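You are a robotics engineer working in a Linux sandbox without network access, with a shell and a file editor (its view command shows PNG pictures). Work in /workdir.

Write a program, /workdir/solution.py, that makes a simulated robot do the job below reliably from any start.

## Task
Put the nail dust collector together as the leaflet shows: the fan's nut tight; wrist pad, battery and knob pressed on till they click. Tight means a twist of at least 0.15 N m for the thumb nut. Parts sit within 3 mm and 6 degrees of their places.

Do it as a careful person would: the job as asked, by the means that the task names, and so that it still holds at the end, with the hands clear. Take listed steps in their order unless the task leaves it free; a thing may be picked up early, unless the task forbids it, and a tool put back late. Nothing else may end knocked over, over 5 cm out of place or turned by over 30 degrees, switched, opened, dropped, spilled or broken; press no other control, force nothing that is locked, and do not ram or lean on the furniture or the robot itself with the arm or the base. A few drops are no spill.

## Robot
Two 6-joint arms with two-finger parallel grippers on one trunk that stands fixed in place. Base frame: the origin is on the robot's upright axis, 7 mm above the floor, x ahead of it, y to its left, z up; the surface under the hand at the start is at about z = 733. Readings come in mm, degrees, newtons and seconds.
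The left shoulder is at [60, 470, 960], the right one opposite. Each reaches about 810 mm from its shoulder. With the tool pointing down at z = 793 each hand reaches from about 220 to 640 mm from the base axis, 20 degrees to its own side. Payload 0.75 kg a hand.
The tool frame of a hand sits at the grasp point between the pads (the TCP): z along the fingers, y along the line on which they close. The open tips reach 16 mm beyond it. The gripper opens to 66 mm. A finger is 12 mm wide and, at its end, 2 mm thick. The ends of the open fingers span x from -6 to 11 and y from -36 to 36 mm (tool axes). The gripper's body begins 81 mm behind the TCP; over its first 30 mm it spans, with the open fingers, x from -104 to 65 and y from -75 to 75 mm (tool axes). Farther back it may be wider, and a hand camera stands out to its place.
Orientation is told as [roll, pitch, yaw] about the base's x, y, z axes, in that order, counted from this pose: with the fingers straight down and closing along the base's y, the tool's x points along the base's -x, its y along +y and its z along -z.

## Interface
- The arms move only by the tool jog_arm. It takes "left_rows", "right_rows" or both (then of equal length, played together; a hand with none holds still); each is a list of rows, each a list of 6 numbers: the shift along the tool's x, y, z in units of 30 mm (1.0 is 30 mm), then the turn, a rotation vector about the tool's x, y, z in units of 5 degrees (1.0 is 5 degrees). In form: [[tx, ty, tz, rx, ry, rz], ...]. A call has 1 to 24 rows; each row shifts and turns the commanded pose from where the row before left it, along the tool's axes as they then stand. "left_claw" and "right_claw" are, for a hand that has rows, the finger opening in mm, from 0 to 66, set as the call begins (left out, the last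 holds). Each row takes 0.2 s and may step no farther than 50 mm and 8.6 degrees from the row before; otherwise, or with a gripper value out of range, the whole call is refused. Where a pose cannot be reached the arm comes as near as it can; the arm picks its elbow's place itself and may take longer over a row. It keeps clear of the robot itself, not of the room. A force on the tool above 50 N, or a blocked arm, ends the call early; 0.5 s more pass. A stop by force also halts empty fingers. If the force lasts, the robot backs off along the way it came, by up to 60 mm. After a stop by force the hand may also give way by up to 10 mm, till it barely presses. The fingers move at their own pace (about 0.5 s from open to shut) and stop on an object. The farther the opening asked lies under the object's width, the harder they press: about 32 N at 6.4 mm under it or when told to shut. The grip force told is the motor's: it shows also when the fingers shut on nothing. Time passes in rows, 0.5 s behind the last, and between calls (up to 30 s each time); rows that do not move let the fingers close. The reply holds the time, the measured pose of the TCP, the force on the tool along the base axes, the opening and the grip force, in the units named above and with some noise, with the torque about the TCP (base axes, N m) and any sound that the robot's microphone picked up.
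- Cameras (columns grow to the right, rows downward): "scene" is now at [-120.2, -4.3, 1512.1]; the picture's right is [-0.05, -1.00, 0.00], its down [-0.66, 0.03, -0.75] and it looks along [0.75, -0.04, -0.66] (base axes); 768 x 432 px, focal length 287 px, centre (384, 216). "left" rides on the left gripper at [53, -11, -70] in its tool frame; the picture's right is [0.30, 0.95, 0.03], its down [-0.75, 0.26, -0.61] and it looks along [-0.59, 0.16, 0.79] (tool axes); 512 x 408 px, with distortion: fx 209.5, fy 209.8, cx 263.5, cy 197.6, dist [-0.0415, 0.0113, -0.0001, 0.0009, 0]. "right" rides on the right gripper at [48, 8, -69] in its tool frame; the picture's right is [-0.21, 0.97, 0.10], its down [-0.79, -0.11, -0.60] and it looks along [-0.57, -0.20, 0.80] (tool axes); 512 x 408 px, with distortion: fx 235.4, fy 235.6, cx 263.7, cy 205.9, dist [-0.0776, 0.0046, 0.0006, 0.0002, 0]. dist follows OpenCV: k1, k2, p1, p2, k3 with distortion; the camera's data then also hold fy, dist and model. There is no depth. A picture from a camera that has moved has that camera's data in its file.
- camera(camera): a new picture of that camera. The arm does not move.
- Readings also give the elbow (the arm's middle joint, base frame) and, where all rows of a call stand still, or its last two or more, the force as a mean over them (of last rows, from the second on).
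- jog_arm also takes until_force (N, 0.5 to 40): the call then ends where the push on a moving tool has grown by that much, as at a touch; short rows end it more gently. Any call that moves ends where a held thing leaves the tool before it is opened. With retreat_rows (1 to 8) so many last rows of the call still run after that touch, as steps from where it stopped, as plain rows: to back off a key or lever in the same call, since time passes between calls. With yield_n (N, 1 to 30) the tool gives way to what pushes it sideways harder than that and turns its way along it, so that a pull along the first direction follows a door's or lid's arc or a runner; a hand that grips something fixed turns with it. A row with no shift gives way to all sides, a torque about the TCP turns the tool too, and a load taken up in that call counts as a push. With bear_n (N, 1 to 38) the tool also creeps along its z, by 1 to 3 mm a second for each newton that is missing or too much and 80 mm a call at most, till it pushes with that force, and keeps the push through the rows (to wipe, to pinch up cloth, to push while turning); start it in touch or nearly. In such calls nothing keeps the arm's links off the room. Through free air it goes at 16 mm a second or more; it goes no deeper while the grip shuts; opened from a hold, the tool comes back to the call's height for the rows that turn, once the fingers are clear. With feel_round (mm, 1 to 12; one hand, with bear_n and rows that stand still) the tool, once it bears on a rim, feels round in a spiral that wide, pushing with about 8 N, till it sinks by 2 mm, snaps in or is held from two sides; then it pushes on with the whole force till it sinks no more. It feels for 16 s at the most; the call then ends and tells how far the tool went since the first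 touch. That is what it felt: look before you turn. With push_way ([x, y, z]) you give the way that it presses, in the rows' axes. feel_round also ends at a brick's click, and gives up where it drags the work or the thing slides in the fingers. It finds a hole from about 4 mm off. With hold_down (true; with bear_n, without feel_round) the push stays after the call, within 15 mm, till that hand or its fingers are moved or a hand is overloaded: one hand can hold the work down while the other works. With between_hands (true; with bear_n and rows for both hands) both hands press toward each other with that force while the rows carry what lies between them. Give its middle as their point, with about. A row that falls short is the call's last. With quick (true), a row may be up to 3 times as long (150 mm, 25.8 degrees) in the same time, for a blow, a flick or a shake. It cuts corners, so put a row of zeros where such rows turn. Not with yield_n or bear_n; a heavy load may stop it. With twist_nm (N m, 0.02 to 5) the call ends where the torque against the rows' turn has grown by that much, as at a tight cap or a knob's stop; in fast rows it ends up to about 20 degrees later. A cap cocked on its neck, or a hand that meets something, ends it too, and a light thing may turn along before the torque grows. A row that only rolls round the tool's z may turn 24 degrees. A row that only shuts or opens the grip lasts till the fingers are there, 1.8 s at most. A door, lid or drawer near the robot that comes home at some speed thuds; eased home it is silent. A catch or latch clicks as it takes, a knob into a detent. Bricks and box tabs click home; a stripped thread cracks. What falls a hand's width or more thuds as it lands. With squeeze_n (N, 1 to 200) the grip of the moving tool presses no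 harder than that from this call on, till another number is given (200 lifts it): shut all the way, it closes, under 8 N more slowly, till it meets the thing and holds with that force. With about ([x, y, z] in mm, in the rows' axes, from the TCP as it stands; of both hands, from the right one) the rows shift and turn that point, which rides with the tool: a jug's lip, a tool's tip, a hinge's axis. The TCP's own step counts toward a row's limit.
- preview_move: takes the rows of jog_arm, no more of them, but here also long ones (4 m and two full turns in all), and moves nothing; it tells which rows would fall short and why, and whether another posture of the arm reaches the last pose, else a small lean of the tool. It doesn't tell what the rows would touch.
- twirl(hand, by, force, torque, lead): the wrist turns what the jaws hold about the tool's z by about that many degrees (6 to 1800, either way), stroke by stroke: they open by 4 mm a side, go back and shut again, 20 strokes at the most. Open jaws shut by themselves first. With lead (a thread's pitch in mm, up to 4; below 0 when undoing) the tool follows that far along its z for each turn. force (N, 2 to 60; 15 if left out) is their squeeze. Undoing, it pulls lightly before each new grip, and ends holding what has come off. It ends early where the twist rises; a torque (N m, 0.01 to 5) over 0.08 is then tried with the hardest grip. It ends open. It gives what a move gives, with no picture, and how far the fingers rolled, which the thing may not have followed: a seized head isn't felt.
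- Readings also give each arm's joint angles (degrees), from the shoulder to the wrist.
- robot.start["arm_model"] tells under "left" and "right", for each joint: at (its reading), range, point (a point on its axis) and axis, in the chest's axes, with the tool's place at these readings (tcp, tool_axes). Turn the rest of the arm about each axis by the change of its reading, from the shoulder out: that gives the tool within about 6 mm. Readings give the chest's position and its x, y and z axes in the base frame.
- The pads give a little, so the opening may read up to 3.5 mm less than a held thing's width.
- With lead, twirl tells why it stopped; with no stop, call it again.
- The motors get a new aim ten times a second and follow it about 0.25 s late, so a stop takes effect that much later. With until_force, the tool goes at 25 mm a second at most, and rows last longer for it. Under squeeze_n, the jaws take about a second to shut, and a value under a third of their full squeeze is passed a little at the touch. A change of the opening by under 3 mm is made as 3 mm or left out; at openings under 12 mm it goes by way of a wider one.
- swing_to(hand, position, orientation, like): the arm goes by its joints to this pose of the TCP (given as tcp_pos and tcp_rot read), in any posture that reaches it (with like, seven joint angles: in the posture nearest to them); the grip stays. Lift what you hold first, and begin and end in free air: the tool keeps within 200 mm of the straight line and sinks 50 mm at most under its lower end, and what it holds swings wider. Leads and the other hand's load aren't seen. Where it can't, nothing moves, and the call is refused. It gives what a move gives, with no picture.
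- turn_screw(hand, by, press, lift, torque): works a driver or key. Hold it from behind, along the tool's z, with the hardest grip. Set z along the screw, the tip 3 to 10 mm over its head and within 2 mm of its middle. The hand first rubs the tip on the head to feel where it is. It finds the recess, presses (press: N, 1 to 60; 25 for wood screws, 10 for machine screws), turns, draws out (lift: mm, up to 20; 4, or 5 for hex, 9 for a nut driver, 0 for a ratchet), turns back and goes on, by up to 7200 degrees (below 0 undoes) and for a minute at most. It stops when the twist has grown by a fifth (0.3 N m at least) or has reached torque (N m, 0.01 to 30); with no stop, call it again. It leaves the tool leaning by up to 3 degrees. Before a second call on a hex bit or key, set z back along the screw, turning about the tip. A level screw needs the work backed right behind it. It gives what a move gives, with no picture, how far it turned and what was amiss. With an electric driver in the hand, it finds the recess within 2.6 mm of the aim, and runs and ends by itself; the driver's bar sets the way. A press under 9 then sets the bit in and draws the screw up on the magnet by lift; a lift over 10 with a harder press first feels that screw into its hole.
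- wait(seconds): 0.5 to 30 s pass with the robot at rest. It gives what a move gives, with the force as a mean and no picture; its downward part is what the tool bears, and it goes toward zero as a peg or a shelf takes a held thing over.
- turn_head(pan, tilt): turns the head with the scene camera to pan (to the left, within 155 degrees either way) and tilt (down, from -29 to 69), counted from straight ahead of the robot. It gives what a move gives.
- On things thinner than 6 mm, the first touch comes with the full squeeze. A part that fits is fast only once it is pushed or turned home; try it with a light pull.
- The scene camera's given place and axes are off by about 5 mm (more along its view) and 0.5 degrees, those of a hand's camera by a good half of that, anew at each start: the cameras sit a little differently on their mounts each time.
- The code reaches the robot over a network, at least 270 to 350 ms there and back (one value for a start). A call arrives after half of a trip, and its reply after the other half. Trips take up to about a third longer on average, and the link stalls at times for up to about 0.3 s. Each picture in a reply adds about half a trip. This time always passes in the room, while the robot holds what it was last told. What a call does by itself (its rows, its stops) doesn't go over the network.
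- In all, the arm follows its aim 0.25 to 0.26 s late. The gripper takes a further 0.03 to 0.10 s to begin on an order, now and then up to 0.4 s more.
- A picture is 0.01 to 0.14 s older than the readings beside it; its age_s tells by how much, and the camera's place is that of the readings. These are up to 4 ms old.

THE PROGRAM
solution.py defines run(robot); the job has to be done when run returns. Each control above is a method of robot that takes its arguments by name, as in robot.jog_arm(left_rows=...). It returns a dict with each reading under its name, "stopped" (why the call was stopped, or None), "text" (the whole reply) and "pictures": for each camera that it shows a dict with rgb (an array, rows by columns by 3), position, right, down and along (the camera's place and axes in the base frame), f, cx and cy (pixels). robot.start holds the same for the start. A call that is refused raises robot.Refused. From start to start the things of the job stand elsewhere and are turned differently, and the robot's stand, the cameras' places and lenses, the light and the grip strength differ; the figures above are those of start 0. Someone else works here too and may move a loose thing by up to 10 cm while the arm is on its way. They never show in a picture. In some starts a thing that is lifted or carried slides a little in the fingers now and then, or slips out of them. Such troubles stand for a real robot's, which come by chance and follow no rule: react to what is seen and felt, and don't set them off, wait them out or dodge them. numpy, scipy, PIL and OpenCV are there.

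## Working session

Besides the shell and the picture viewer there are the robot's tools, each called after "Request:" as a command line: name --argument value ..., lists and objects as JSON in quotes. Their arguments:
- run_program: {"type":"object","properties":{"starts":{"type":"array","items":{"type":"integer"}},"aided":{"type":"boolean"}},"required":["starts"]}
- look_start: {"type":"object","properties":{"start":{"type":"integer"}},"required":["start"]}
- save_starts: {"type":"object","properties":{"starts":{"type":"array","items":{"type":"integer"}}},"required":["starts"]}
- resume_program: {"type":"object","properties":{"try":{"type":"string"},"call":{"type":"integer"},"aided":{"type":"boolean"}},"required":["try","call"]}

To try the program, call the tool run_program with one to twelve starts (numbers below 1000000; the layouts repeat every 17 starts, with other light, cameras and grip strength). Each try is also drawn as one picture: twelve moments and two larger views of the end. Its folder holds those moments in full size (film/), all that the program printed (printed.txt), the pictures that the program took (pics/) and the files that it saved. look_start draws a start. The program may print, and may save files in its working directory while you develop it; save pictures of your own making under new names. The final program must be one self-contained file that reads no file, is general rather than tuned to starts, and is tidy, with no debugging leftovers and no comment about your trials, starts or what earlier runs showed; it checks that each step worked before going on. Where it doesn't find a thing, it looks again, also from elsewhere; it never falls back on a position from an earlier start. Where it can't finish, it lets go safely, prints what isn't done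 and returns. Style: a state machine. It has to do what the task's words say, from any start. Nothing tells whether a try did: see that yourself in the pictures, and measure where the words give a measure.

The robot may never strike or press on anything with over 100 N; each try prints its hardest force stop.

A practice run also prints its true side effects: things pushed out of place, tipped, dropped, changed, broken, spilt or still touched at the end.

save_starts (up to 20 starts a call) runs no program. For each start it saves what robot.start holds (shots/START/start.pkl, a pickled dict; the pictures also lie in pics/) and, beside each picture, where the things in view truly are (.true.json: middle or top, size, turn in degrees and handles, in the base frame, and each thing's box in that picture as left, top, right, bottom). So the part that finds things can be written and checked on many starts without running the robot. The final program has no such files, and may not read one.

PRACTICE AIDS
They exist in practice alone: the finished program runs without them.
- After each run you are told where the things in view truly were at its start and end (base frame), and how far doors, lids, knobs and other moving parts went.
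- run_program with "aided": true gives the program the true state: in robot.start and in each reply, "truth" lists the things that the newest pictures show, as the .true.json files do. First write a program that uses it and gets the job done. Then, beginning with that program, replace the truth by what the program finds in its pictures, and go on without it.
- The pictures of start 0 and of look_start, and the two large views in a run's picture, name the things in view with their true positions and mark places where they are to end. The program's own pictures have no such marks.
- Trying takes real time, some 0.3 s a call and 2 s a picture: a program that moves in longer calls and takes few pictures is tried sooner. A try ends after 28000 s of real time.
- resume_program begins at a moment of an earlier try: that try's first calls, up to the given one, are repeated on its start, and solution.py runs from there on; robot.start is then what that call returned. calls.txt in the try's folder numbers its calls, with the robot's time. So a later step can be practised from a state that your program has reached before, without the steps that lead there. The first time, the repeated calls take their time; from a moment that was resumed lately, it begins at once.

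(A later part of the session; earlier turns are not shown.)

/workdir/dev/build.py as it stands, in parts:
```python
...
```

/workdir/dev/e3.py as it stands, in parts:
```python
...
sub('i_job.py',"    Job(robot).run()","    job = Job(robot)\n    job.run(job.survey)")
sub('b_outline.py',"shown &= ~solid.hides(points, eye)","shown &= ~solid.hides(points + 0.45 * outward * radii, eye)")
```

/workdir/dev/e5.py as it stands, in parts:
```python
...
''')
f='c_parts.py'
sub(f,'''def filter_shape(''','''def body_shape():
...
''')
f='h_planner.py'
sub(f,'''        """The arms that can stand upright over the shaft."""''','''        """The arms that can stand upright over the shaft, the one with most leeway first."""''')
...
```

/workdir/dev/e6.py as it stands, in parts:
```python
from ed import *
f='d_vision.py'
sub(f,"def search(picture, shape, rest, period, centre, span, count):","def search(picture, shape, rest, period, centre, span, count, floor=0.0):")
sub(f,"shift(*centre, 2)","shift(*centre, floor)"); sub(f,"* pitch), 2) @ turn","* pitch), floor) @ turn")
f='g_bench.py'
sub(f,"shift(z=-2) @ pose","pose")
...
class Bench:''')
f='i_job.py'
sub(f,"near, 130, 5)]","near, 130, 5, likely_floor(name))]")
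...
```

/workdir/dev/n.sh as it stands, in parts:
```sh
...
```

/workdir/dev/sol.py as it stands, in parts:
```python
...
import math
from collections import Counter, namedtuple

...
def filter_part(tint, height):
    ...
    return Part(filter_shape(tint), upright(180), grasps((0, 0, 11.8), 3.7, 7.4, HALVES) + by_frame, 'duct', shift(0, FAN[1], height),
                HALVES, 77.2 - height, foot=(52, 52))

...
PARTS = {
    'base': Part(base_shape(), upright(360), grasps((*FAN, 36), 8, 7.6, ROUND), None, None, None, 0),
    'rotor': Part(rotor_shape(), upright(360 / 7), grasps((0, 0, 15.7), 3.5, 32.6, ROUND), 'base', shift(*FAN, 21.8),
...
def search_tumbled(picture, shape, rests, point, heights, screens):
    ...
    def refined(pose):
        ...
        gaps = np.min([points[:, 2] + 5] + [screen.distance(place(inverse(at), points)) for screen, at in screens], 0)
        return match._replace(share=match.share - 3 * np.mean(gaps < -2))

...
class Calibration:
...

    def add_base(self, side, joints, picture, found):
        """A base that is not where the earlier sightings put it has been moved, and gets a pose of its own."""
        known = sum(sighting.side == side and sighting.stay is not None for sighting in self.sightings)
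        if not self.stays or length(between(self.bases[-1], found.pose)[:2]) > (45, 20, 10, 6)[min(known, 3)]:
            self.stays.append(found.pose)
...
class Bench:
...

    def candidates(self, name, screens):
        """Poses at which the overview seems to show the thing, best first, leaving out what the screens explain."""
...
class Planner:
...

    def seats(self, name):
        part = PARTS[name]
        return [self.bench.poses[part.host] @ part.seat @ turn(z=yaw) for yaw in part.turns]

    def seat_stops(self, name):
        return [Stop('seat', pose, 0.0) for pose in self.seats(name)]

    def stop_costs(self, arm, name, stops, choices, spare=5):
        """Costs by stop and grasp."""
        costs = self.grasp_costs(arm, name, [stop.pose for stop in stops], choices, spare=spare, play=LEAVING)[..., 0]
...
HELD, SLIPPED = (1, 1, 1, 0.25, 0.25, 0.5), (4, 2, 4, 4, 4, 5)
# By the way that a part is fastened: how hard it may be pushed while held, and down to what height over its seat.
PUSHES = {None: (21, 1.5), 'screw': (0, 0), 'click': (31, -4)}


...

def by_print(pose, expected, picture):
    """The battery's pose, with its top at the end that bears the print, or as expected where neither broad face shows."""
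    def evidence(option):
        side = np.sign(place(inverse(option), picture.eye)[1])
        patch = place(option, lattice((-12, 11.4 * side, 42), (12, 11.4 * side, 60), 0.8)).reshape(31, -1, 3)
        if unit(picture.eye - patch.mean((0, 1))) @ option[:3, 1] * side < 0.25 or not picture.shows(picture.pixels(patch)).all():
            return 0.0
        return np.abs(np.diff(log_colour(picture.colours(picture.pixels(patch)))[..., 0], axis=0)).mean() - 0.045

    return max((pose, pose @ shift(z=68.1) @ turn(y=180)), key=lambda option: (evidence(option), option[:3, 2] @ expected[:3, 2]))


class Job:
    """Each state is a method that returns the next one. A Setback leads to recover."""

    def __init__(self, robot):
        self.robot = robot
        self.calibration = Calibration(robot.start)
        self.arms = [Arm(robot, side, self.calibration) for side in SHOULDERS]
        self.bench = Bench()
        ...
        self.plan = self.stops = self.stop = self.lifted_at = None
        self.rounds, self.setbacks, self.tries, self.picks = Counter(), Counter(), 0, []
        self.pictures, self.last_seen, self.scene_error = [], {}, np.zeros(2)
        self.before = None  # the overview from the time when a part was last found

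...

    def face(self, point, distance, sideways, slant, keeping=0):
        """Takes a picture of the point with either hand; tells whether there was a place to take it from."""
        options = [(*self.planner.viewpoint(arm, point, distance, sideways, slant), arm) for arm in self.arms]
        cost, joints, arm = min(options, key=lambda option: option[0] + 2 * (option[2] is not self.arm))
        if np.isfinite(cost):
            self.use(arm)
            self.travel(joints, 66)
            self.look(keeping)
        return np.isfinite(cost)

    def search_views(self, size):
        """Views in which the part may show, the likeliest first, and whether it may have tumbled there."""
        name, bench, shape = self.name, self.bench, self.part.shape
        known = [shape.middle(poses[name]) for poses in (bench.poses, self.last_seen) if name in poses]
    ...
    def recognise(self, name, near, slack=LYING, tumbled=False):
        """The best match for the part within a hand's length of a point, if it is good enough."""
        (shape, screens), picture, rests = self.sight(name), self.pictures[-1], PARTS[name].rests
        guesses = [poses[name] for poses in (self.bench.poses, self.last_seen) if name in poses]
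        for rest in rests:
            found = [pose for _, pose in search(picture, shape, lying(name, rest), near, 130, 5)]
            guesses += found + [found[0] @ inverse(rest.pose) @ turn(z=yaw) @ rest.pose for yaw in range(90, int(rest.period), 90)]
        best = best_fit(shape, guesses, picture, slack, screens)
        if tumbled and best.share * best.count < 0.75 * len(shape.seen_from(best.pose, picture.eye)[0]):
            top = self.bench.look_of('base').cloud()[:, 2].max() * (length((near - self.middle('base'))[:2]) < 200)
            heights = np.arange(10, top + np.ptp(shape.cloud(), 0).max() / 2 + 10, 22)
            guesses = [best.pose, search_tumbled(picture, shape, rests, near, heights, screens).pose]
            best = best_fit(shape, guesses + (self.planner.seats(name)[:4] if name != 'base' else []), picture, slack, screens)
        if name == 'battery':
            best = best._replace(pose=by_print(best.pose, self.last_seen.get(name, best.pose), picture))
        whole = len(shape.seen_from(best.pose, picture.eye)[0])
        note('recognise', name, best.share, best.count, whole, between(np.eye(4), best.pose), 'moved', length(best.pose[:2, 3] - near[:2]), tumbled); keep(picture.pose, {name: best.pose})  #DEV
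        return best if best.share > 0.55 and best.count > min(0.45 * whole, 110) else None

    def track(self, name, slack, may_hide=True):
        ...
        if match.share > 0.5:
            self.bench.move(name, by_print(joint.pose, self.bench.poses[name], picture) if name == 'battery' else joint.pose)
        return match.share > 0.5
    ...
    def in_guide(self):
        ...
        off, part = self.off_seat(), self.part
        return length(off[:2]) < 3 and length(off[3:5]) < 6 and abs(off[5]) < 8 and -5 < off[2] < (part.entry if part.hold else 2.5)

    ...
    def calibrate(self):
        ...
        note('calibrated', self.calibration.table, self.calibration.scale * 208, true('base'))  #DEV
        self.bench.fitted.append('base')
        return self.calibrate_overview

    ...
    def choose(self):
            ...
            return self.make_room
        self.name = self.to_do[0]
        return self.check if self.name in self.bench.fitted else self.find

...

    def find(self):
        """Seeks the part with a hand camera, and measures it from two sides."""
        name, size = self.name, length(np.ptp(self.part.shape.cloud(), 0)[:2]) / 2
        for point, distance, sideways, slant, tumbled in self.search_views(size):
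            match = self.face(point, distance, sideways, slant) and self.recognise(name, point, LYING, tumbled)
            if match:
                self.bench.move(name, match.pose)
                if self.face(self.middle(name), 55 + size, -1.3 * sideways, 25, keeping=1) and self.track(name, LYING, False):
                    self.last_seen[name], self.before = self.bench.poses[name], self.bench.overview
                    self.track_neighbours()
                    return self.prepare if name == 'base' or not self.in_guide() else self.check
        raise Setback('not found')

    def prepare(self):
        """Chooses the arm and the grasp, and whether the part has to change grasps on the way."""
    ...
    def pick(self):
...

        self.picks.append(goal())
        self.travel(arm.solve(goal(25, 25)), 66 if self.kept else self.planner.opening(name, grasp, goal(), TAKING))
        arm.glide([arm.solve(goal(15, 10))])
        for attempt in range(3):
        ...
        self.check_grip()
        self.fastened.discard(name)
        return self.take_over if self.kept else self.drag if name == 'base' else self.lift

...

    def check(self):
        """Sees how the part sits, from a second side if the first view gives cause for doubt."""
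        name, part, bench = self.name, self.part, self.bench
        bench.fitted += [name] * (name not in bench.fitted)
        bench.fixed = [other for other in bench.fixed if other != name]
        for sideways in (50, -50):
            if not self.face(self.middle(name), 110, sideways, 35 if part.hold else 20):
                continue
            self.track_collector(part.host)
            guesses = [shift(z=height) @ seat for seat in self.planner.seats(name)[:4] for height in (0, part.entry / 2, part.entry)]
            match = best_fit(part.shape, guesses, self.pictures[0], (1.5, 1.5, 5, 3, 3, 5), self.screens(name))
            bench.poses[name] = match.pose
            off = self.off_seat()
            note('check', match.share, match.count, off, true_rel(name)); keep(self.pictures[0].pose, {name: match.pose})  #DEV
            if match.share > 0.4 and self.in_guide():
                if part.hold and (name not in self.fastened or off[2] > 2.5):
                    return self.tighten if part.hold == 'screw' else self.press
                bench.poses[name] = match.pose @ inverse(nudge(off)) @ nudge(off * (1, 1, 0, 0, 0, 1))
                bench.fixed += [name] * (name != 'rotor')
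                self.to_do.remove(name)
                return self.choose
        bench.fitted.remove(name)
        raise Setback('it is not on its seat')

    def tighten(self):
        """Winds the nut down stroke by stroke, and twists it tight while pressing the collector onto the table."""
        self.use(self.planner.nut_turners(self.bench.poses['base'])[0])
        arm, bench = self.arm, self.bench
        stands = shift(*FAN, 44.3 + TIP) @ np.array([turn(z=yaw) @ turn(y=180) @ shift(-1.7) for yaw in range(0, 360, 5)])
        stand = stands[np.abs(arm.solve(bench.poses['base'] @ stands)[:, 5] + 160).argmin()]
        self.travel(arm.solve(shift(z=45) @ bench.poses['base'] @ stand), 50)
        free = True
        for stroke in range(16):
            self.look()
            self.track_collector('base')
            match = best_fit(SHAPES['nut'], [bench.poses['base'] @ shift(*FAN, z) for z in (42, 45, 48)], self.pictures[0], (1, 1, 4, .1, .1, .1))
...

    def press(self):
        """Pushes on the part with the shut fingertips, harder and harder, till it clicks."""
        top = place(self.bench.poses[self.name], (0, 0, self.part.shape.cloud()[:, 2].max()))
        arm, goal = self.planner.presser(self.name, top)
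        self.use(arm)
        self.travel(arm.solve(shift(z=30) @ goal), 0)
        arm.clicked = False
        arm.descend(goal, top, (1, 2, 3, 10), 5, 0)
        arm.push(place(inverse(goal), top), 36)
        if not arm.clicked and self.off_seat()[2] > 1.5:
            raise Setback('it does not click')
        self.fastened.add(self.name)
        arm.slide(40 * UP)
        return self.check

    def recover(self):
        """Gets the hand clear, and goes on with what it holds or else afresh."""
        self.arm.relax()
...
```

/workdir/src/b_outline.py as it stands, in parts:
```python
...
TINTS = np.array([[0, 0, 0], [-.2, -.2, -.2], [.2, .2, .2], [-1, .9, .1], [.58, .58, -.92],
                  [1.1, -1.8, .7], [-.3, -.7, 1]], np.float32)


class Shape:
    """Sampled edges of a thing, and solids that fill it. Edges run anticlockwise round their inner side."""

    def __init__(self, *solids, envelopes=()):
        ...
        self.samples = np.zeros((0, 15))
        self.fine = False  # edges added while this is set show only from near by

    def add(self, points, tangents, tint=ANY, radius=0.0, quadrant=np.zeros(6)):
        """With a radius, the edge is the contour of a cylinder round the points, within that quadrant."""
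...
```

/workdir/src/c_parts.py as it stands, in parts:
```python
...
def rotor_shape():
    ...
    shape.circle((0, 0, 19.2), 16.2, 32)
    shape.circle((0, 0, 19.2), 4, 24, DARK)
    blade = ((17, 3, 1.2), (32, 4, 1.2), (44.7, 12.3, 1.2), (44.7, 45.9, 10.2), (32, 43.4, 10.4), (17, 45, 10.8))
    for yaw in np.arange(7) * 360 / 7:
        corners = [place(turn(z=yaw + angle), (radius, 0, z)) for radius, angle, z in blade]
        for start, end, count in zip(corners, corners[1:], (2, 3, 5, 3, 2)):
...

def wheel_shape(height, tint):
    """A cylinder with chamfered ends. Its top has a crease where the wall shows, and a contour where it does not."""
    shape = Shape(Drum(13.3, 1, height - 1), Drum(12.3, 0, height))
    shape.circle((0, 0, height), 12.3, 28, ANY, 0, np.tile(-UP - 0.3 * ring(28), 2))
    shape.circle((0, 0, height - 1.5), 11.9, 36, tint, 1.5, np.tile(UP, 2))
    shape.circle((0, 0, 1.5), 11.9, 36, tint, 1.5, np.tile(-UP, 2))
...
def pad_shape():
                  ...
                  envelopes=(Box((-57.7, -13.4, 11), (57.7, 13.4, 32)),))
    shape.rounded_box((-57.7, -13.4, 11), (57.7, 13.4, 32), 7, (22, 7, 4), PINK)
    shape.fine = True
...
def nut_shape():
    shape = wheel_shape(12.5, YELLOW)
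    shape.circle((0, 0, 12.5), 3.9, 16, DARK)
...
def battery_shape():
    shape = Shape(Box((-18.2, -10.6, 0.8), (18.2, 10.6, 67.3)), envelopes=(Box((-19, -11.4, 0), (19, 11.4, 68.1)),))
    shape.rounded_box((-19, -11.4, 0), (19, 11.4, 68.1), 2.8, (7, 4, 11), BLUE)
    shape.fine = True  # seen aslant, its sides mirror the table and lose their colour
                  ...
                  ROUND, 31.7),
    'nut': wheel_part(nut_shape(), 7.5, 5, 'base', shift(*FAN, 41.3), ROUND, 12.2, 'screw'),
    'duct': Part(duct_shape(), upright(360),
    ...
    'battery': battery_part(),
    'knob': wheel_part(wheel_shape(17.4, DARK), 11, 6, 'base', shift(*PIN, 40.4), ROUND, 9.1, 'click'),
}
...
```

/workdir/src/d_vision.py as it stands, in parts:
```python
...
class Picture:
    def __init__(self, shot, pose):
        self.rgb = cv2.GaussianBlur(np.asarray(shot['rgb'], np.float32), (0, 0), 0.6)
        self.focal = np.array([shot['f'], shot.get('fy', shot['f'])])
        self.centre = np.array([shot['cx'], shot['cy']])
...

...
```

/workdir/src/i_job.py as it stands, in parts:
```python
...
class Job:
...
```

```bash
cd /workdir/dev; cp -r ../src src_034; cat > p.py <<'E'
from ed import *
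sub('b_outline.py','''        self.fine = False  # edges added while this is set show only from near by
''','''        self.fine = False  # edges added while this is set show only from near by
        self.colour = UNKNOWN_COLOUR
''')
sub('b_outline.py','''[-.3, -.7, 1]], np.float32)
''','''[-.3, -.7, 1]], np.float32)
# Ranges of a surface's log(red / green), log(green / blue) and log brightness against the picture's.
UNKNOWN_COLOUR, CHARCOAL = Box((-9, -9, -9), (9, 9, 9)), Box((-0.13, -0.11, -9), (0.13, 0.09, -0.05))
BRASS, ROSE, COBALT = Box((-9, 0.42, -9), (9, 9, 9)), Box((0.25, -9, -9), (9, 0.05, 9)), Box((-9, -9, -9), (-0.08, -0.11, 9))
''')
sub('c_parts.py','''    shape.circle((0, 0, 19.2), 4, 24, DARK)
''','''    shape.circle((0, 0, 19.2), 4, 24, DARK)
    shape.rod((0, 0, 11), (0, 0, 19), 3, ANY, 16.2)
    shape.colour = CHARCOAL
''')
sub('c_parts.py','def wheel_shape(height, tint):','def wheel_shape(height, tint, colour, bore):')
sub('c_parts.py','''"""A cylinder with chamfered ends. Its top has a crease where the wall shows, and a contour where it does not."""''',
 '''"""A cylinder with chamfered ends and a bore from below. An end has a crease where the wall shows, else a contour."""''')
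sub('c_parts.py','''    shape.circle((0, 0, height), 12.3, 28, ANY, 0, np.tile(-UP - 0.3 * ring(28), 2))
''','''    shape.colour = colour
    shape.circle((0, 0, height), 12.3, 28, ANY, 0, np.tile(-UP - 0.3 * ring(28), 2))
    shape.add(ring(28) * 12.3, np.cross(ring(28), UP), ANY, 0, np.tile(UP - 0.3 * ring(28), 2))
    shape.add(ring(16) * bore, np.cross(ring(16), UP), DARK)
''')
sub('c_parts.py','wheel_shape(12.5, YELLOW)','wheel_shape(12.5, YELLOW, BRASS, 3.9)')
sub('c_parts.py','''    shape.rounded_box((-57.7, -13.4, 11), (57.7, 13.4, 32), 7''','''    shape.colour = ROSE
    shape.rounded_box((-57.7, -13.4, 11), (57.7, 13.4, 32), 7''')
sub('c_parts.py','''    shape.rounded_box((-19, -11.4, 0), (19, 11.4, 68.1), 2.8, (7, 4''','''    shape.colour = COBALT
    shape.rounded_box((-19, -11.4, 0), (19, 11.4, 68.1), 2.8, (7, 4''')
redef('c_parts.py','''
def wheel_part(shape, height, bite, has_back, *seating):
    """The nut or the knob. Grasps from which the camera looks along its axis cost more, as its tilt does not show then."""
    top = shape.cloud()[:, 2].max()
    side, back = shift(-top / 2, 0, 13.3) @ turn(y=90), shift(z=top) @ turn(y=180)
    rests = [Rest(np.eye(4), 0), Rest(side, 360, 3)]
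    choices = grasps((0, 0, height), bite, 26.7, ROUND, range(-60, 1, 10)) + grasps((0, 0, height), bite, 26.7, ROUND, range(15, 61, 15), 2)
    if has_back:
        rests.append(Rest(back, 0, 3))
        choices += regrasps(back, grasps((0, 0, height), bite, 26.7, ROUND, (-55, -40, 40, 55), tilt_cost=0))
    return Part(shape, rests, choices, *seating)
''')
sub('c_parts.py',"wheel_part(nut_shape(), 7.5, 5, 'base'","wheel_part(nut_shape(), 7.5, 5, False, 'base'")
sub('c_parts.py',"wheel_part(wheel_shape(17.4, DARK), 11, 6, 'base'","wheel_part(wheel_shape(17.4, DARK, CHARCOAL, 3.1), 11, 6, True, 'base'")
E
python p.py; cat > t_knob.py <<'E'
def run(robot):
    job = Job(robot); job.survey(); job.calibrate(); job.calibrate_overview(); job.choose()
    for name, rest in (('knob', 2),):
      job.name = name; job.find()
      for k in (1, 2):
        job.stops = [s for s in job.planner.free_stops(name) if abs(s.pose[2, 2] - PARTS[name].rests[k].pose[2, 2]) < .1]
        job.prepare(); job.pick(); job.lift(); job.carry(); job.set_down()
        for d, s in ((70, 0), (70, 45), (110, 15)): job.face(job.middle(name), d, 35, s); job.track(name, LYING); job.recognise(name, job.middle(name)); note(true(name))
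E
python build.py t_knob.py hook.py && python -c "import sol" && python ev.py
```

```text
rotor          81 [0.57 0.6  0.65 0.69] 40 [0.23 0.44 0.65] 34:1:99 34:14:89 [0.32 5.  ]
nut            121 [0.33 0.52 0.69 0.8 ] 68 [0.47 0.66 0.77] 34:14:196 34:1:212 [0.6  6.64]
duct           114 [0.21 0.27 0.4  0.58] 1 [0. 0. 0.] 32:1:440  [0.75 5.27]
teal filter    44 [0.75 0.77 0.8  0.86] 85 [0.38 0.47 0.87] 33:12:322 34:15:465 [0.19 0.8 ]
yellow filter  36 [0.75 0.76 0.8  0.83] 94 [0.39 0.47 0.51] 32:7:360 33:13:419 [0.21 1.32]
grille         63 [0.78 0.9  0.96 0.99] 1 [0. 0. 0.] 34:4:450  [0.23 3.  ]
pad            40 [0.38 0.41 0.53 0.71] 1 [0. 0. 0.] 32:7:427  [0.53 1.94]
battery        59 [0.6  0.74 0.86 0.91] 101 [0.46 0.72 0.77] 32:8:457 34:4:842 [0.5  3.55]
knob           16 [0.47 0.59 0.77 0.83] 1 [0. 0. 0.] 33:10:556  [0.85 1.78]
```

```bash
cd /workdir/dev; cat > p.py <<'E'
from ed import *
sub('b_outline.py',"and log brightness against the picture's.","and half its log brightness against the picture's.")
sub('b_outline.py',"(0.13, 0.09, -0.05)","(0.13, 0.09, -0.02)")
sub('d_vision.py','''    def plan_view(self''','''    def discord(self, shape, pose, screens=()):
        """How far the colour inside the shape's edges is from the one that it should have."""
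        pixels = self.pixels(0.7 * shape.seen_from(pose, self.eye, screens)[0] + 0.3 * shape.middle(pose))
        if not self.shows(pixels).any():
            return 0.0
        colour = np.median(log_colour(self.colours(pixels[None, self.shows(pixels)]))[0], 0)
        return max(0.0, shape.colour.distance(np.r_[-np.diff(colour), (colour.mean() - self.brightness) / 2]))

    def plan_view(self''')
sub('d_vision.py','''        self.focal = ''','''        self.brightness = log_colour(np.median(self.rgb))
        self.focal = ''')
E
python p.py; python build.py; cat > q1.py <<'E'
from dv import *
import re,collections
R=collections.defaultdict(list)
for r in (31,32,33,34):
  for d in sorted(glob.glob(f'/workdir/runs/{r:03d}_*')):
    s=d.split('start')[1]; L=load(r,s); job=job_at(r,s,9999)
    for l in open(d+'/notes.txt'):
        m=re.match(r'(\d+) (check|nut at|hold) ',l)
        if not m: continue
        i=int(m[1]); M=L[i][2].get('marks',[]); c,p=M[0 if m[2]=='hold' else -1]; n,P=list(p.items())[0]
        if SHAPES[n].colour is UNKNOWN_COLOUR: continue
        R[m[2],n].append((round(float(picture_at(L,i,job).discord(SHAPES[n],P)),2),f'{r}:{s}:{i}'))
for k in sorted(R): print(k,len(R[k]),sorted(R[k])[-3:])
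E
python q1.py
```

```text
('check', 'battery') 7 [(0.0, '33:10:521'), (0.0, '33:10:543'), (0.1, '32:8:532')]
('check', 'knob') 5 [(0.0, '32:6:516'), (0.0, '32:8:574'), (0.0, '33:10:580')]
('check', 'nut') 23 [(0.0, '34:15:298'), (0.0, '34:4:157'), (0.0, '34:4:225')]
('check', 'pad') 6 [(0.0, '32:8:451'), (0.0, '33:10:452'), (0.0, '34:4:620')]
('check', 'rotor') 16 [(0.02, '34:1:149'), (0.03, '32:3:79'), (0.11, '33:12:157')]
('hold', 'battery') 44 [(0.07, '32:8:521'), (0.19, '33:10:473'), (0.4, '32:6:425')]
('hold', 'knob') 22 [(0.0, '33:10:575'), (0.01, '32:8:549'), (0.01, '32:8:555')]
('hold', 'nut') 64 [(0.06, '32:6:89'), (0.28, '32:7:104'), (0.33, '32:7:101')]
('hold', 'pad') 39 [(0.0, '34:4:597'), (0.0, '34:4:600'), (0.0, '34:4:610')]
('hold', 'rotor') 87 [(0.1, '34:11:51'), (0.12, '33:12:138'), (0.12, '33:12:152')]
('nut at', 'nut') 91 [(0.15, '33:10:157'), (0.29, '33:13:178'), (0.36, '33:13:168')]
```

```bash
cd /workdir/dev; cat > p.py <<'E'
from ed import *
sub('d_vision.py',"share=match.share - 3 * np.mean(gaps < -2))","share=match.share - 3 * np.mean(gaps < -2) - 2 * picture.discord(shape, match.pose, screens))")
sub('c_parts.py',"HALVES, 77.2 - height, foot=(52, 52))","HALVES, 77.2 - height, 'friction', (52, 52))")
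sub('i_job.py',"PUSHES = {None: (21, 1.5), 'screw'","PUSHES = {None: (21, 1.5), 'friction': (21, 1.5), 'screw'")
redef('i_job.py','''
def by_print(pose, expected, picture):
    """The battery's pose, with its top at the end that bears the print, or as expected where neither broad face shows."""
    def evidence(option):
        side = np.sign(place(inverse(option), picture.eye)[1])
        patch = place(option, lattice((-12, 11.4 * side, 42), (12, 11.4 * side, 60), 0.8)).reshape(31, -1, 3)
        if unit(picture.eye - patch.mean((0, 1))) @ option[:3, 1] * side < 0.25 or not picture.shows(picture.pixels(patch)).all():
            return 0.0
        return np.abs(np.diff(log_colour(picture.colours(picture.pixels(patch)))[..., 0], axis=0)).mean() - 0.045

    return max((pose, pose @ shift(z=68.1) @ turn(y=180)), key=lambda option: (evidence(option), option[:3, 2] @ expected[:3, 2]))


def oriented(name, pose, expected, picture):
    """Settles which end is the top, for the parts whose ends have the same outline."""
    if name == 'nut' and pose[2, 2] < 0:
        return pose @ shift(z=12.5) @ turn(y=180)
    return by_print(pose, expected, picture) if name == 'battery' else pose
''')
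redef('i_job.py','''
    def search_views(self):
        """Groups of views in which the part may show, the likeliest first, and whether it may have tumbled there."""
        name, bench, shape = self.name, self.bench, self.part.shape
        known = [shape.middle(poses[name]) for poses in (bench.poses, self.last_seen) if name in poses]
        changes = sorted(bench.changes(self.before or bench.overview), key=lambda point: length(point - known[-1]) if known else 0)
        likely = changes[:3] + known[::-1]
        likely = [point for i, point in enumerate(likely) if all(length(point - other) > 35 for other in likely[:i])]
        if not self.setbacks[name]:
            yield known[:1], 95, 35, 15, False
        yield likely, 105, 35, 5, True
        yield likely, 105, -35, 35, True
        yield [shape.middle(pose) for pose in bench.candidates(name, bench.others(name, *BOARDS))[1:5]], 95, 35, 15, False
        yield lattice((320, -450, 10), (640, 450, 10), 180), 130, -35, 15, False

    def sightings(self, size):
        """Matches for the part, each with the arm that saw it and its picture; of each group of views, the best come first."""
        for points, distance, sideways, slant, tumbled in self.search_views():
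            found = []
            for point in points:
                match = self.face(point, distance + size, sideways, slant) and self.recognise(self.name, point, LYING, tumbled)
                if match:
                    doubt = sum(length((match.pose - tool)[:3, 3]) < size + 20 for tool in self.misses[self.name])
                    found.append((match.share - 0.08 * doubt, match.pose, self.arm, self.pictures))
                    if found[-1][0] > 0.78:
                        break
            yield from (sighting for share, *sighting in sorted(found, key=lambda item: -item[0]) if share > 0.45)
''')
sub('i_job.py','''            found = [pose for _, pose in search(picture, shape, lying(name, rest), near, 130, 5)]
''','''            found = search(picture, shape, lying(name, rest), near, 130, 12)
            found = [pose for _, pose in sorted(found, key=lambda item: picture.discord(shape, item[1], screens) - item[0])[:5]]
''')
sub('i_job.py','''        if tumbled and best.share * best.count < 0.75 * len(shape.seen_from(best.pose, picture.eye)[0]):
''','''        if tumbled and judged(best).share * best.count < 0.75 * len(shape.seen_from(best.pose, picture.eye)[0]):
''')
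sub('i_job.py','''            guesses = [best.pose, search_tumbled(picture, shape, rests, near, heights, screens).pose]
            best = best_fit(shape, guesses + (self.planner.seats(name)[:4] if name != 'base' else []), picture, slack, screens)
        if name == 'battery':
            best = best._replace(pose=by_print(best.pose, self.last_seen.get(name, best.pose), picture))
''','''            guesses = [search_tumbled(picture, shape, rests, near, heights, screens).pose] + self.planner.seatings(name)
            best = max([best] + [best_fit(shape, [guess], picture, slack, screens) for guess in guesses], key=lambda match: merit(judged(match)))
        best = judged(best)._replace(pose=oriented(name, best.pose, self.last_seen.get(name, best.pose), picture))
''')
sub('i_job.py','''        (shape, screens), picture, rests = self.sight(name), self.pictures[-1], PARTS[name].rests
''','''        def judged(match):
            return match._replace(share=match.share - 2 * picture.discord(shape, match.pose, screens))

        (shape, screens), picture, rests = self.sight(name), self.pictures[-1], PARTS[name].rests
''')
sub('i_job.py',"return best if best.share > 0.55 and","return best if best.share > 0.52 and")
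sub('i_job.py',"by_print(joint.pose, self.bench.poses[name], picture) if name == 'battery' else joint.pose)","oriented(name, joint.pose, self.bench.poses[name], picture))")
redef('h_planner.py','''
    def seats(self, name):
        part = PARTS[name]
        return [self.bench.poses[part.host] @ part.seat @ turn(z=yaw) for yaw in part.turns]

    def seatings(self, name):
        """Poses of the part in its guide."""
        return [shift(z=PARTS[name].entry * share) @ seat for seat in self.seats(name)[:4] for share in (0, 0.5, 1)]
''')
sub('c_parts.py',"8, 7.6, ROUND), None, None, None, 0)","8, 7.6, ROUND), None, None, (), 0)")
redef('i_job.py','''
    def face(self, point, distance, sideways, slant, keeping=0):
        """Takes a picture of the point with either hand; tells whether there was a place to take it from."""
        for farther in (0, 40, 90):
            options = [(*self.planner.viewpoint(arm, point, distance + farther, sideways, slant), arm) for arm in self.arms]
            cost, joints, arm = min(options, key=lambda option: option[0] + 2 * (option[2] is not self.arm))
            if np.isfinite(cost):
                self.use(arm)
                self.travel(joints, 66)
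                self.look(keeping)
                return True
        return False
''')
redef('i_job.py','''
    def find(self):
        """Seeks the part with a hand camera, and measures it from two sides."""
        name, size = self.name, length(np.ptp(self.part.shape.cloud(), 0)[:2]) / 2
        for pose, arm, pictures in self.sightings(size):
            self.bench.move(name, pose)
            self.pictures = pictures if arm is self.arm else []
            if self.face(self.middle(name), 55 + size, -45, 25, keeping=1) and self.track(name, LYING, False):
                self.bench.surface(name)
                self.last_seen[name], self.before = self.bench.poses[name], self.before or self.bench.overview
                self.track_neighbours()
                return self.prepare if name == 'base' or not self.in_guide() else self.check
        raise Setback('not found')
''')
sub('g_bench.py','''    def candidates(self''','''    def surface(self, name):
        """Raises a thing that seems to lie in the table or in a board."""
        floor = BOARD * any(self.sample(self.footprint(board), SHAPES[name].middle(self.poses[name])) for board in BOARDS)
        self.move(name, shift(z=max(floor - 1 - place(self.poses[name], SHAPES[name].cloud())[:, 2].min(), 0)) @ self.poses[name])

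    def candidates(self''')
redef('i_job.py','''
    def check(self):
        """Sees how the part sits, from a second side if the first view gives cause for doubt."""
        name, part, bench = self.name, self.part, self.bench
        bench.fitted += [name] * (name not in bench.fitted)
        bench.fixed, high = [other for other in bench.fixed if name not in (other, PARTS[other].host)], None
        for sideways in (50, -50):
            if not self.face(self.middle(name), 110, sideways, 35 if part.hold in FASTENINGS else 20):
                continue
            self.track_collector(part.host)
            match = best_fit(part.shape, self.planner.seatings(name), self.pictures[0], (1.5, 1.5, 5, 3, 3, 5), self.screens(name))
            bench.poses[name] = match.pose
            off = self.off_seat()
            note('check', match.share, match.count, off, true_rel(name)); keep(self.pictures[0].pose, {name: match.pose})  #DEV
            if match.share - self.pictures[0].discord(part.shape, match.pose, self.screens(name)) < 0.4 or not self.in_guide():
                continue
            if part.hold in FASTENINGS and name not in self.fastened:
                return self.fasten
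            if off[2] < 2.5:
                bench.poses[name] = match.pose @ inverse(nudge(off)) @ nudge(off * (1, 1, 0, 0, 0, 1))
                bench.fixed = [other for other in bench.fitted if other != 'rotor']
                self.to_do.remove(name)
                self.before = None
                return self.choose
            high = match.pose
        if high is not None:
            bench.poses[name] = high
            return self.fasten
        self.to_do[1:1] = [other for other in bench.fitted if PARTS[other].host == name]
        bench.fitted = [other for other in bench.fitted if name not in (other, PARTS[other].host)]
        raise Setback('it is not on its seat')

    def fasten(self):
        return self.tighten if self.part.hold == 'screw' else self.press
''')
redef('i_job.py','''
    def press(self):
        """Pushes on the part with the shut fingertips, harder and harder, till it clicks or is down."""
        pose, clicks = self.bench.poses[self.name], self.part.hold == 'click'
        top = place(pose, (0 if clicks else np.clip(400 * pose[2, 0], -20, 20), 0, self.part.shape.cloud()[:, 2].max()))
        arm, goal = self.planner.presser(self.name, top)
        self.use(arm)
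        self.travel(arm.solve(shift(z=30) @ goal), 0)
        arm.clicked = False
        arm.descend(goal, top, (1, 2, 3, 10), 5, 0)
        arm.push(place(inverse(goal), top), 36 if clicks else 21)
        if clicks and not arm.clicked and self.off_seat()[2] > 1.5:
            raise Setback('it does not click')
        self.fastened.add(self.name)
        arm.slide(40 * UP)
        return self.choose
''')
sub('i_job.py',"PUSHES = {","FASTENINGS = ('screw', 'click')\nPUSHES = {")
sub('i_job.py',"""# By the way that a part is fastened: how hard it may be pushed while held, and down to what height over its seat.
FASTENINGS = ('screw', 'click')
""","""FASTENINGS = ('screw', 'click')
# By the way that a part is fastened: how hard it may be pushed while held, and down to what height over its seat.
""")
sub('i_job.py',"length(off[3:5]) < 6 and abs(off[5]) < 8","length(off[3:5]) < 8 and abs(off[5]) < 8")
sub('i_job.py',"""        self.name = self.to_do[0]
""","""        if self.rounds[len(self.to_do)] % 5 == 0 and 'duct' in self.bench.fixed:
            self.to_do.insert(0, 'duct')  # it only stands on the base, and may have been shifted
        self.name = self.to_do[0]
""")
sub('i_job.py',"""        self.bench.fitted.append('base')
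""","""        if min(self.calibration.views(side) for side in SHOULDERS) < 3:
            raise Setback('it was not seen often enough')
        self.bench.fitted.append('base')
""")
sub('e_calibration.py',"""        known = sum(sighting.side == side and sighting.stay is not None for sighting in self.sightings)
""","")
sub('e_calibration.py',"[min(known, 3)]","[min(self.views(side), 3)]")
sub('e_calibration.py',"""    def add_base(self""","""    def views(self, side):
        return sum(sighting.side == side and sighting.stay is not None for sighting in self.sightings)

    def add_base(self""")
sub('i_job.py',"""        self.rounds, self.setbacks, self.tries, self.picks = Counter(), Counter(), 0, []
""","""        self.rounds, self.setbacks, self.tries = Counter(), Counter(), 0
        self.picks, self.misses = [], defaultdict(list)  # where the tool has grasped, and where in vain for each part
""")
sub('i_job.py',"""        self.picks.append(goal())
""","""        self.picks.append(goal())
        self.misses[name].append(goal())
""")
sub('i_job.py',"""        self.fastened.discard(name)
""","""        self.misses[name].clear()
        self.fastened.discard(name)
        self.before = self.bench.overview
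""")
sub('i_job.py',"# the overview from the time when a part was last found","# the overview from before the part was last touched")
sub('a_geometry.py',"Counter, namedtuple","Counter, defaultdict, namedtuple")
E
python p.py; python build.py t_knob.py hook.py && python -c "import sol" && python -m pyflakes sol.py 2>&1 | head
```

```text
python3.13: No module named pyflakes
```

```bash
cd /workdir/dev; cat > p.py <<'E'
from ed import *
sub('i_job.py',"""        self.fastened.discard(name)
        self.before = self.bench.overview
""","""        self.fastened[name] = 0
""")
sub('i_job.py',"self.bench.poses[name], self.before or self.bench.overview","self.bench.poses[name], self.bench.overview")
sub('i_job.py',"self.fastened = set()","self.fastened = Counter()  # how often each part has been felt or heard to be fast")
sub('i_job.py',"""            self.fastened.add(self.name)
        note(""","""            self.fastened[self.name] += 1
        note(""")
sub('i_job.py',"and name not in self.fastened:","and not self.fastened[name]:")
sub('i_job.py',"            if off[2] < 2.5:\n","            if off[2] < (4.5 if self.fastened[name] > 1 else 2.5):\n")
sub('i_job.py',"""        if clicks and not arm.clicked and self.off_seat()[2] > 1.5:
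            raise Setback('it does not click')
        self.fastened.add(self.name)
""","""        if clicks and not (arm.clicked or self.fastened[self.name] or self.off_seat()[2] < 1.5):
            raise Setback('it does not click')
        self.fastened[self.name] += clicks
""")
sub('i_job.py',"""        free = True
""","""        stops, tight = 0, False
""")
sub('i_job.py',"""            if free or self.off_seat()[2] > 2:
                free = arm.roll(165, 15, twist_nm=0.1)
""","""            if stops < (1 if self.off_seat()[2] < 2 else 3):
                stops = 0 if arm.roll(165, 15, twist_nm=0.1) else stops + 1
""")
sub('i_job.py',"""                free = arm.roll(arm.aim[5] + 46, 2, twist_nm=0.26)
                arm.relax()
                if not free:
                    self.fastened.add('nut')
""","""                stops, tight = 0, not arm.roll(arm.aim[5] + 46, 2, twist_nm=0.26)
                arm.relax()
""")
sub('i_job.py',"""            if 'nut' in self.fastened:
                arm.slide(50 * UP)
                return self.check
""","""            if tight:
                self.fastened['nut'] += 1
                arm.slide(50 * UP)
                return self.choose
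""")
E
python p.py; grep -n fastened ../src/i_job.py; python build.py t_knob.py hook.py && python -c "import sol"
```

```text
12:# By the way that a part is fastened: how hard it may be pushed while held, and down to what height over its seat.
50:        self.fastened = Counter()  # how often each part has been felt or heard to be fast
472:        self.fastened[name] = 0
593:            self.fastened[self.name] += 1
613:            if part.hold in FASTENINGS and not self.fastened[name]:
615:            if off[2] < (4.5 if self.fastened[name] > 1 else 2.5):
664:                self.fastened['nut'] += 1
680:        if clicks and not (arm.clicked or self.fastened[self.name] or self.off_seat()[2] < 1.5):
682:        self.fastened[self.name] += clicks
```

Request:
run_program --starts '[3]' --aided true

```text
start 3: the program ran to its end; ended at 268 s after 115 calls; force stops 0; side effects: dc knob is still touched; picture: runs/035_start3/film.png
truly, at the start (base frame, mm): dust collector base middle [443.0, -115.0, 770.0], turned 3.0 degrees; black fan rotor middle [472.0, 108.0, 759.0], turned 43.0 degrees; white fan duct middle [520.0, 298.0, 787.0], turned -117.0 degrees; teal carbon filter middle [411.0, -445.0, 757.0], turned 9.0 degrees; yellow pleated filter middle [517.0, -273.0, 757.0], turned 98.0 degrees; metal grille middle [407.0, -315.0, 757.0], turned -174.0 degrees; thumb nut middle [318.0, 83.0, 756.0], turned -83.0 degrees; pink wrist pad middle [569.0, -411.0, 767.0], turned 100.0 degrees; blue battery pack middle [351.0, 178.0, 761.0], turned -177.0 degrees; black speed knob middle [512.0, -436.0, 758.0], turned 179.0 degrees; duct board middle [392.0, 202.0, 751.0], turned -86.0 degrees; filter board middle [462.0, -363.0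, 753.0], turned -81.0 degrees; leaflet middle [715.0, -21.0, 877.0], turned -84.0 degrees
truly, at the end (base frame, mm): dust collector base middle [443.0, -115.0, 770.0], turned 3.0 degrees; black fan rotor middle [472.0, 108.0, 759.0], turned 43.0 degrees; white fan duct middle [520.0, 298.0, 787.0], turned -117.0 degrees; teal carbon filter middle [411.0, -445.0, 757.0], turned 9.0 degrees; yellow pleated filter middle [516.0, -273.0, 757.0], turned 98.0 degrees; metal grille middle [407.0, -315.0, 757.0], turned -174.0 degrees; thumb nut middle [318.0, 83.0, 756.0], turned -83.0 degrees; pink wrist pad middle [569.0, -411.0, 767.0], turned 100.0 degrees; blue battery pack middle [351.0, 178.0, 761.0], turned -177.0 degrees; black speed knob middle [336.0, 15.0, 799.0], turned -127.0 degrees; duct board middle [392.0, 202.0, 751.0], turned -86.0 degrees; filter board middle [462.0, -363.0, 753.0], turned -81.0 degrees; leaflet middle [715.0, -21.0, 877.0], turned -84.0 degrees
Traceback (most recent call last):
  File "solution.py", line 2268, in run
    try: main(Tap(robot))
         ~~~~^^^^^^^^^^^^
  File "solution.py", line 2235, in run
    job.prepare(); job.pick(); job.lift(); job.carry(); job.set_down()
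                                                        ~~~~~~~~~~~~^^
  File "solution.py", line 2037, in set_down
    arm, pose = self.arm, self.stop.pose
                          ^^^^^^^^^^^^^^
AttributeError: 'NoneType' object has no attribute 'pose'
```

```bash
cd /workdir/dev; ./s.sh 35 3 35 200 | head -40
```

```text
35 scene 0.88 [-3.7 3.1]
38 recognise knob 0.82 44 44 [517.8 -448.1 4.8 0.1 0.2 0 ] moved 1.38 False
40 track knob 0.82 0.81 47 all 0.73 91 [0.6 -0.1 0.8 -0.1 -0.2 0 ]
40 near teal filter 0.64 155 [-1.5 -0.1 2.8 0 0 -0.1]
40 near yellow filter 0.33 143 [-2. 1.2 1.1 0 0 -1. ]
40 near pad 0.10 59 [-1. -0.5 1.7 0 -0.8 0 ]
40 near right board 0.58 158 [1.9 1.2 -1.8 0 0 0 ]
40 near grille 0.49 253 [-0.6 1.9 2.5 0 0 0.5]
40 plan 28.41 right tilt 44.99 skew (21, -30) at [-9.3 0 17.7]
44 track knob 0.80 0.82 44 all 0.52 135 [0.3 0.3 -0.6 0 0 0 ]
49 track knob 0.92 0.92 36 all 0.65 128 [0.4 0.5 0.8 0.4 0.2 0 ]
52 hold kept 0.56 0.56 27 [-1. -0.1 -0.4 0 0 0 ] w 25.20
52 set down [353.7 15. 13.3 127.3 0 -127.3]
52 path 15 15 35 -3.63
56 hold kept 0.70 0.70 27 [0.2 -0.1 0.1 0 0 0 ] w 25.20
64 track knob 0.80 0.83 59 all 0.83 59 [-1.3 1.4 0.8 4.5 0 0 ]
64 recognise knob 0.96 70 70 [336. 14.9 15. 3.2 87.8 -3.4] moved 8.32 False
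66 track knob 0.79 0.82 66 all 0.82 66 [-1.8 0.8 1. -0.1 0 0 ]
66 recognise knob 0.82 66 66 [351.9 12.9 16.3 -125.1 4.6 125.1] moved 8.78 False
68 track knob 0.89 0.89 70 all 0.89 70 [0.3 -0.6 -0.4 0.1 0.3 0 ]
68 recognise knob 0.89 70 70 [352.3 13.4 16. -125.3 4.8 124.8] moved 8.71 False
68 plan 19.33 left tilt 54.43 skew (-21, 15) at [-4.7 -4.7 -3.3]
73 track knob 0.63 0.70 63 all 0.68 63 [3. 1. 0 0.1 -0.2 0 ]
87 track knob 0.66 0.64 53 all 0.64 120 [-1.2 -0.2 -0.3 0.1 0.4 0 ]
100 track knob 0.70 0.68 69 all 0.51 210 [-0.1 0.1 0.9 1.7 -4.4 -0.1]
115 hold (0, -6) 0.43 0.63 52 [-3.7 0 1.6 -1. 1.7 2.1] w 25.20
115 Traceback (most recent call last):
115 cpu 43.95
```

```bash
cd /workdir/dev; cat mz.py; cat > q1.py <<'E'
from dv import *
L=load(35,3); ims=[]
for i in (40,64,66,68,73,87,100,115):
    S=L[i][2]['pictures'][L[i][1]['camera']]; c,p=L[i][2]['marks'][-1]; pic=Picture(S,c)
    ims.append(crop(draw(pic,[],4),pic,SHAPES['knob'].middle(p['knob']),4,170))
sheet(ims,4,'a.png',size=(280,280))
E
python q1.py
```

```text
"""mz.py run start name half call... : zoomed crops round the named thing"""
from dv import *
import sys
L=load(int(sys.argv[1]),sys.argv[2]); name=sys.argv[3].replace('_',' '); w=int(sys.argv[4]); I=[int(x) for x in sys.argv[5:]]; out=[]
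for i in I:
    while L[i][0]!='camera': i-=1
    S=L[i][2]['pictures'][L[i][1]['camera']]; M=[m for m in L[i][2].get('marks',[]) if name in m[1]]
    if not M: out.append(gam(S['rgb'],.65)); continue
    pic=Picture(S,M[-1][0]); T=M[-1][1][name]
    out.append(crop(draw(pic,[(SHAPES[name],T)],3),pic,place(T,SHAPES[name].cloud()).mean(0),3,w*3))
sheet(out,min(4,len(I)),'a.png',I,(380,380))
```

View /workdir/pics/a.png

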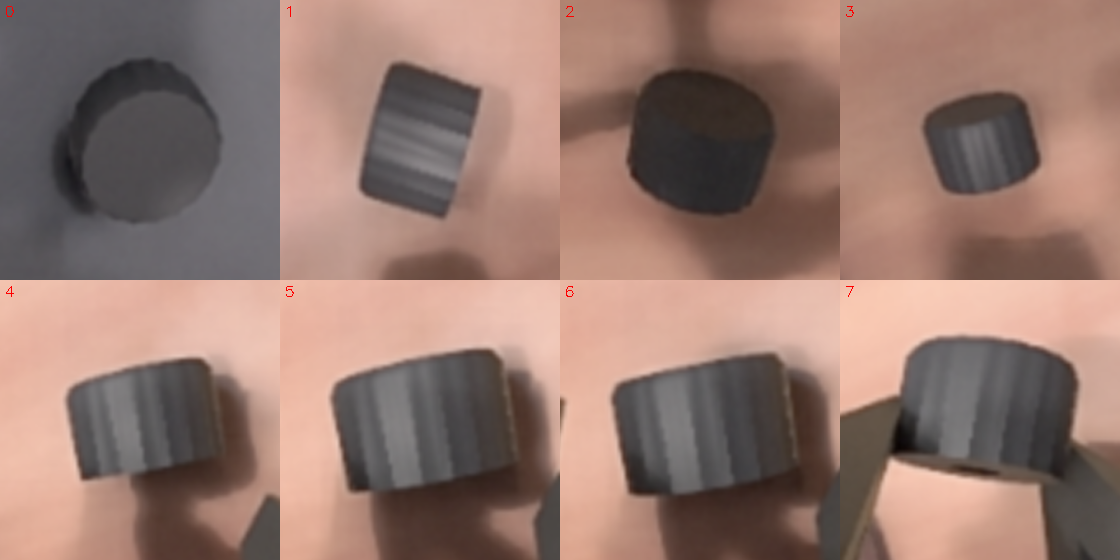

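```bash
cd /workdir/dev; cat > p.py <<'E'
from ed import *
redef('i_job.py','''
def print_evidence(pose, picture):
    """Above zero if the battery's print shows where this pose has it, below zero if it is missing, and zero if out of view."""
    side = np.sign(place(inverse(pose), picture.eye)[1])
    patch = place(pose, lattice((-12, 11.4 * side, 42), (12, 11.4 * side, 60), 0.8)).reshape(31, -1, 3)
    if unit(picture.eye - patch.mean((0, 1))) @ pose[:3, 1] * side < 0.25 or not picture.shows(picture.pixels(patch)).all():
        return 0.0
    return np.abs(np.diff(log_colour(picture.colours(picture.pixels(patch)))[..., 0], axis=0)).mean() - 0.045


def bore_evidence(pose, picture):
    """The same for the bore in the knob's underside."""
    patch = picture.pixels(place(pose, [ring(16) * radius for radius in (0.7, 1.5, 2.3, 3, 7)]))
    if unit(pose[:3, 3] - picture.eye) @ pose[:3, 2] < 0.25 or not picture.shows(patch).all():
        return 0.0
    brightness = log_colour(picture.colours(patch)).mean(2)
    note('bore', np.median(brightness[-1]) - np.percentile(brightness[:-1], 8))  #DEV
    return np.median(brightness[-1]) - np.percentile(brightness[:-1], 8) - 0.12


def oriented(name, pose, expected, picture):
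    """Settles which end is the top, for the parts whose ends have the same outline."""
    if name not in SMALL_PARTS:
        return pose
    reverse = pose @ shift(z=SHAPES[name].cloud()[:, 2].max()) @ turn(y=180)
    if name == 'nut':
        return reverse if pose[2, 2] < -0.4 else pose
    evidence = print_evidence if name == 'battery' else bore_evidence
    return max((pose, reverse), key=lambda option: (evidence(option, picture), option[:3, 2] @ expected[:3, 2]))
''')
drop('i_job.py','by_print')
sub('i_job.py',"""            if not self.track(name, LYING) or length(between(self.picks[-1], goal())) > 45:
                raise""","""            if not self.track(name, LYING) or length(between(self.picks[-1], goal())) > 45:
                self.last_seen[name] = self.bench.poses[name]
                raise""")
E
python p.py; cat > t_knob.py <<'E'
def run(robot):
    job = Job(robot); job.survey(); job.calibrate(); job.calibrate_overview(); job.choose()
    name = job.name = 'knob'; job.find()
    for k in (1, 2):
        job.stops = [s for s in job.planner.free_stops(name) if abs(s.pose[2, 2] - PARTS[name].rests[k].pose[2, 2]) < .1 and (k == 2 or s.pose[1, 2] < -.95 and abs(s.pose[1, 3]) < 100)]
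        job.prepare(); job.pick(); job.lift(); job.carry(); job.set_down()
        for d, s in ((70, 0), (70, 45), (110, 15)): job.face(job.middle(name), d, 35, s); job.track(name, LYING); job.recognise(name, job.middle(name)); note(true(name))
    job.to_do = ['knob']; job.last_seen = {}; job.run(job.choose)
E
python build.py t_knob.py hook.py && python -c "import sol"
```

```text
(no output)
```

Request:
run_program --starts '[6]' --aided true

```text
start 6: the program ran to its end; ended at 109 s after 39 calls; force stops 0; side effects: none; picture: runs/036_start6/film.png
truly, at the start (base frame, mm): dust collector base middle [449.0, -117.0, 770.0], turned -86.0 degrees; black fan rotor middle [574.0, 60.0, 759.0], turned -68.0 degrees; white fan duct middle [599.0, 241.0, 787.0], turned -68.0 degrees; teal carbon filter middle [292.0, -309.0, 756.0], turned 78.0 degrees; yellow pleated filter middle [355.0, -436.0, 758.0], turned 85.0 degrees; metal grille middle [527.0, -355.0, 758.0], turned 2.0 degrees; thumb nut middle [287.0, -28.0, 751.0], turned 42.0 degrees; pink wrist pad middle [497.0, -489.0, 765.0], turned 79.0 degrees; blue battery pack middle [412.0, 303.0, 761.0], turned -26.0 degrees; black speed knob middle [623.0, -409.0, 753.0], turned -129.0 degrees; duct board middle [477.0, 174.0, 752.0], turned -91.0 degrees; filter board middle [436.0, -409.0, 753.0], turned -100.0 degrees
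truly, at the end (base frame, mm): dust collector base middle [449.0, -117.0, 770.0], turned -86.0 degrees; black fan rotor middle [574.0, 60.0, 759.0], turned -68.0 degrees; white fan duct middle [599.0, 241.0, 787.0], turned -68.0 degrees; teal carbon filter middle [292.0, -309.0, 756.0], turned 78.0 degrees; yellow pleated filter middle [355.0, -436.0, 758.0], turned 85.0 degrees; metal grille middle [527.0, -355.0, 758.0], turned 2.0 degrees; thumb nut middle [287.0, -28.0, 751.0], turned 42.0 degrees; pink wrist pad middle [497.0, -489.0, 765.0], turned 79.0 degrees; blue battery pack middle [412.0, 303.0, 761.0], turned -26.0 degrees; black speed knob middle [623.0, -409.0, 753.0], turned -129.0 degrees; filter board middle [436.0, -409.0, 753.0], turned -100.0 degrees; purple t-shirt middle [788.0, -554.0, 788.0], its own corners (two of the hem, then the upper outer ends) [[674.0, -537.0, 756.0], [803.0, -536.0, 750.0], [682.0, -649.0, 754.0], [716.0, -476.0, 750.0]], the middle of its top edge [909.0, -581.0, 758.0], 13% lying open; white laundry tub middle [794.0, -566.0, 783.0], turned -95.0 degrees; leaflet middle [762.0, -124.0, 877.0], turned -90.0 degrees; duct board middle [477.0, 174.0, 752.0], turned -91.0 degrees
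```

```bash
cd /workdir/dev; tail -22 ../runs/036_start6/notes.txt | cut -c1-150
```

```text
31 calibrated 745.58 199.64 {'name': 'dust collector base', 'centre': [449.0, -117.0, 770.0], 'size': [200.0, 152.0, 52.0], 'yaw': -86.0, 'tilt': 0, '
34 scene 0.79 [5.8 6.7]
35 follow [0.8, 0.79, 0.57, 0.48] [ 0.  -0.1  0.   0.   0.  -0.1]
37 bore 0.04472685
37 recognise knob 0.98 47 47 [ 634.  -423.6   -0.4   -0.     0.     0. ] moved 3.79 False
39 track knob 1.00 1.00 50 all 0.99 97 [ 0.  0. -0.  0.  0.  0.]
39 bore 0.029613018
39   near right board 0.56 122 [-4.4  3.3  4.6  0.   0.  -0.7]
39   near pad 0.17 47 [ 0.   2.3  0.4 -0.   0.  -0.7]
39   near grille 0.64 81 [ 1.9  0.2  2.8 -0.   0.  -0. ]
39 Traceback (most recent call last):
  File "solution.py", line 2280, in run
    try: main(Tap(robot))
         ~~~~^^^^^^^^^^^^
  File "solution.py", line 2246, in run
    job.prepare(); job.pick(); job.lift(); job.carry(); job.set_down()
    ~~~~~~~~~~~^^
  File "solution.py", line 1960, in prepare
    raise Setback('no grasp reaches it')
<run_path>.Setback: no grasp reaches it

39 cpu 22.65
```

```bash
cd /workdir/dev; cat > t_knob.py <<'E'
def run(robot):
    job = Job(robot); job.to_do = ['knob']; choose = Job.choose; seat_stops = Planner.seat_stops
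    Planner.seat_stops = lambda self, name: [s._replace(cost=0) for s in self.free_stops(name) if s.pose[2, 2] < -.9][::3]
    def ch(self):
        if true('knob') and true('knob')['tilt'] > 170 and Planner.seat_stops is not seat_stops: Planner.seat_stops = seat_stops; self.last_seen = {}; note('ON ITS BACK')
        return choose(self)
    ch.__name__ = 'choose'; Job.choose = ch; job.run(job.survey)
E
python build.py t_knob.py hook.py && python -c "import sol"
```

```text
(no output)
```

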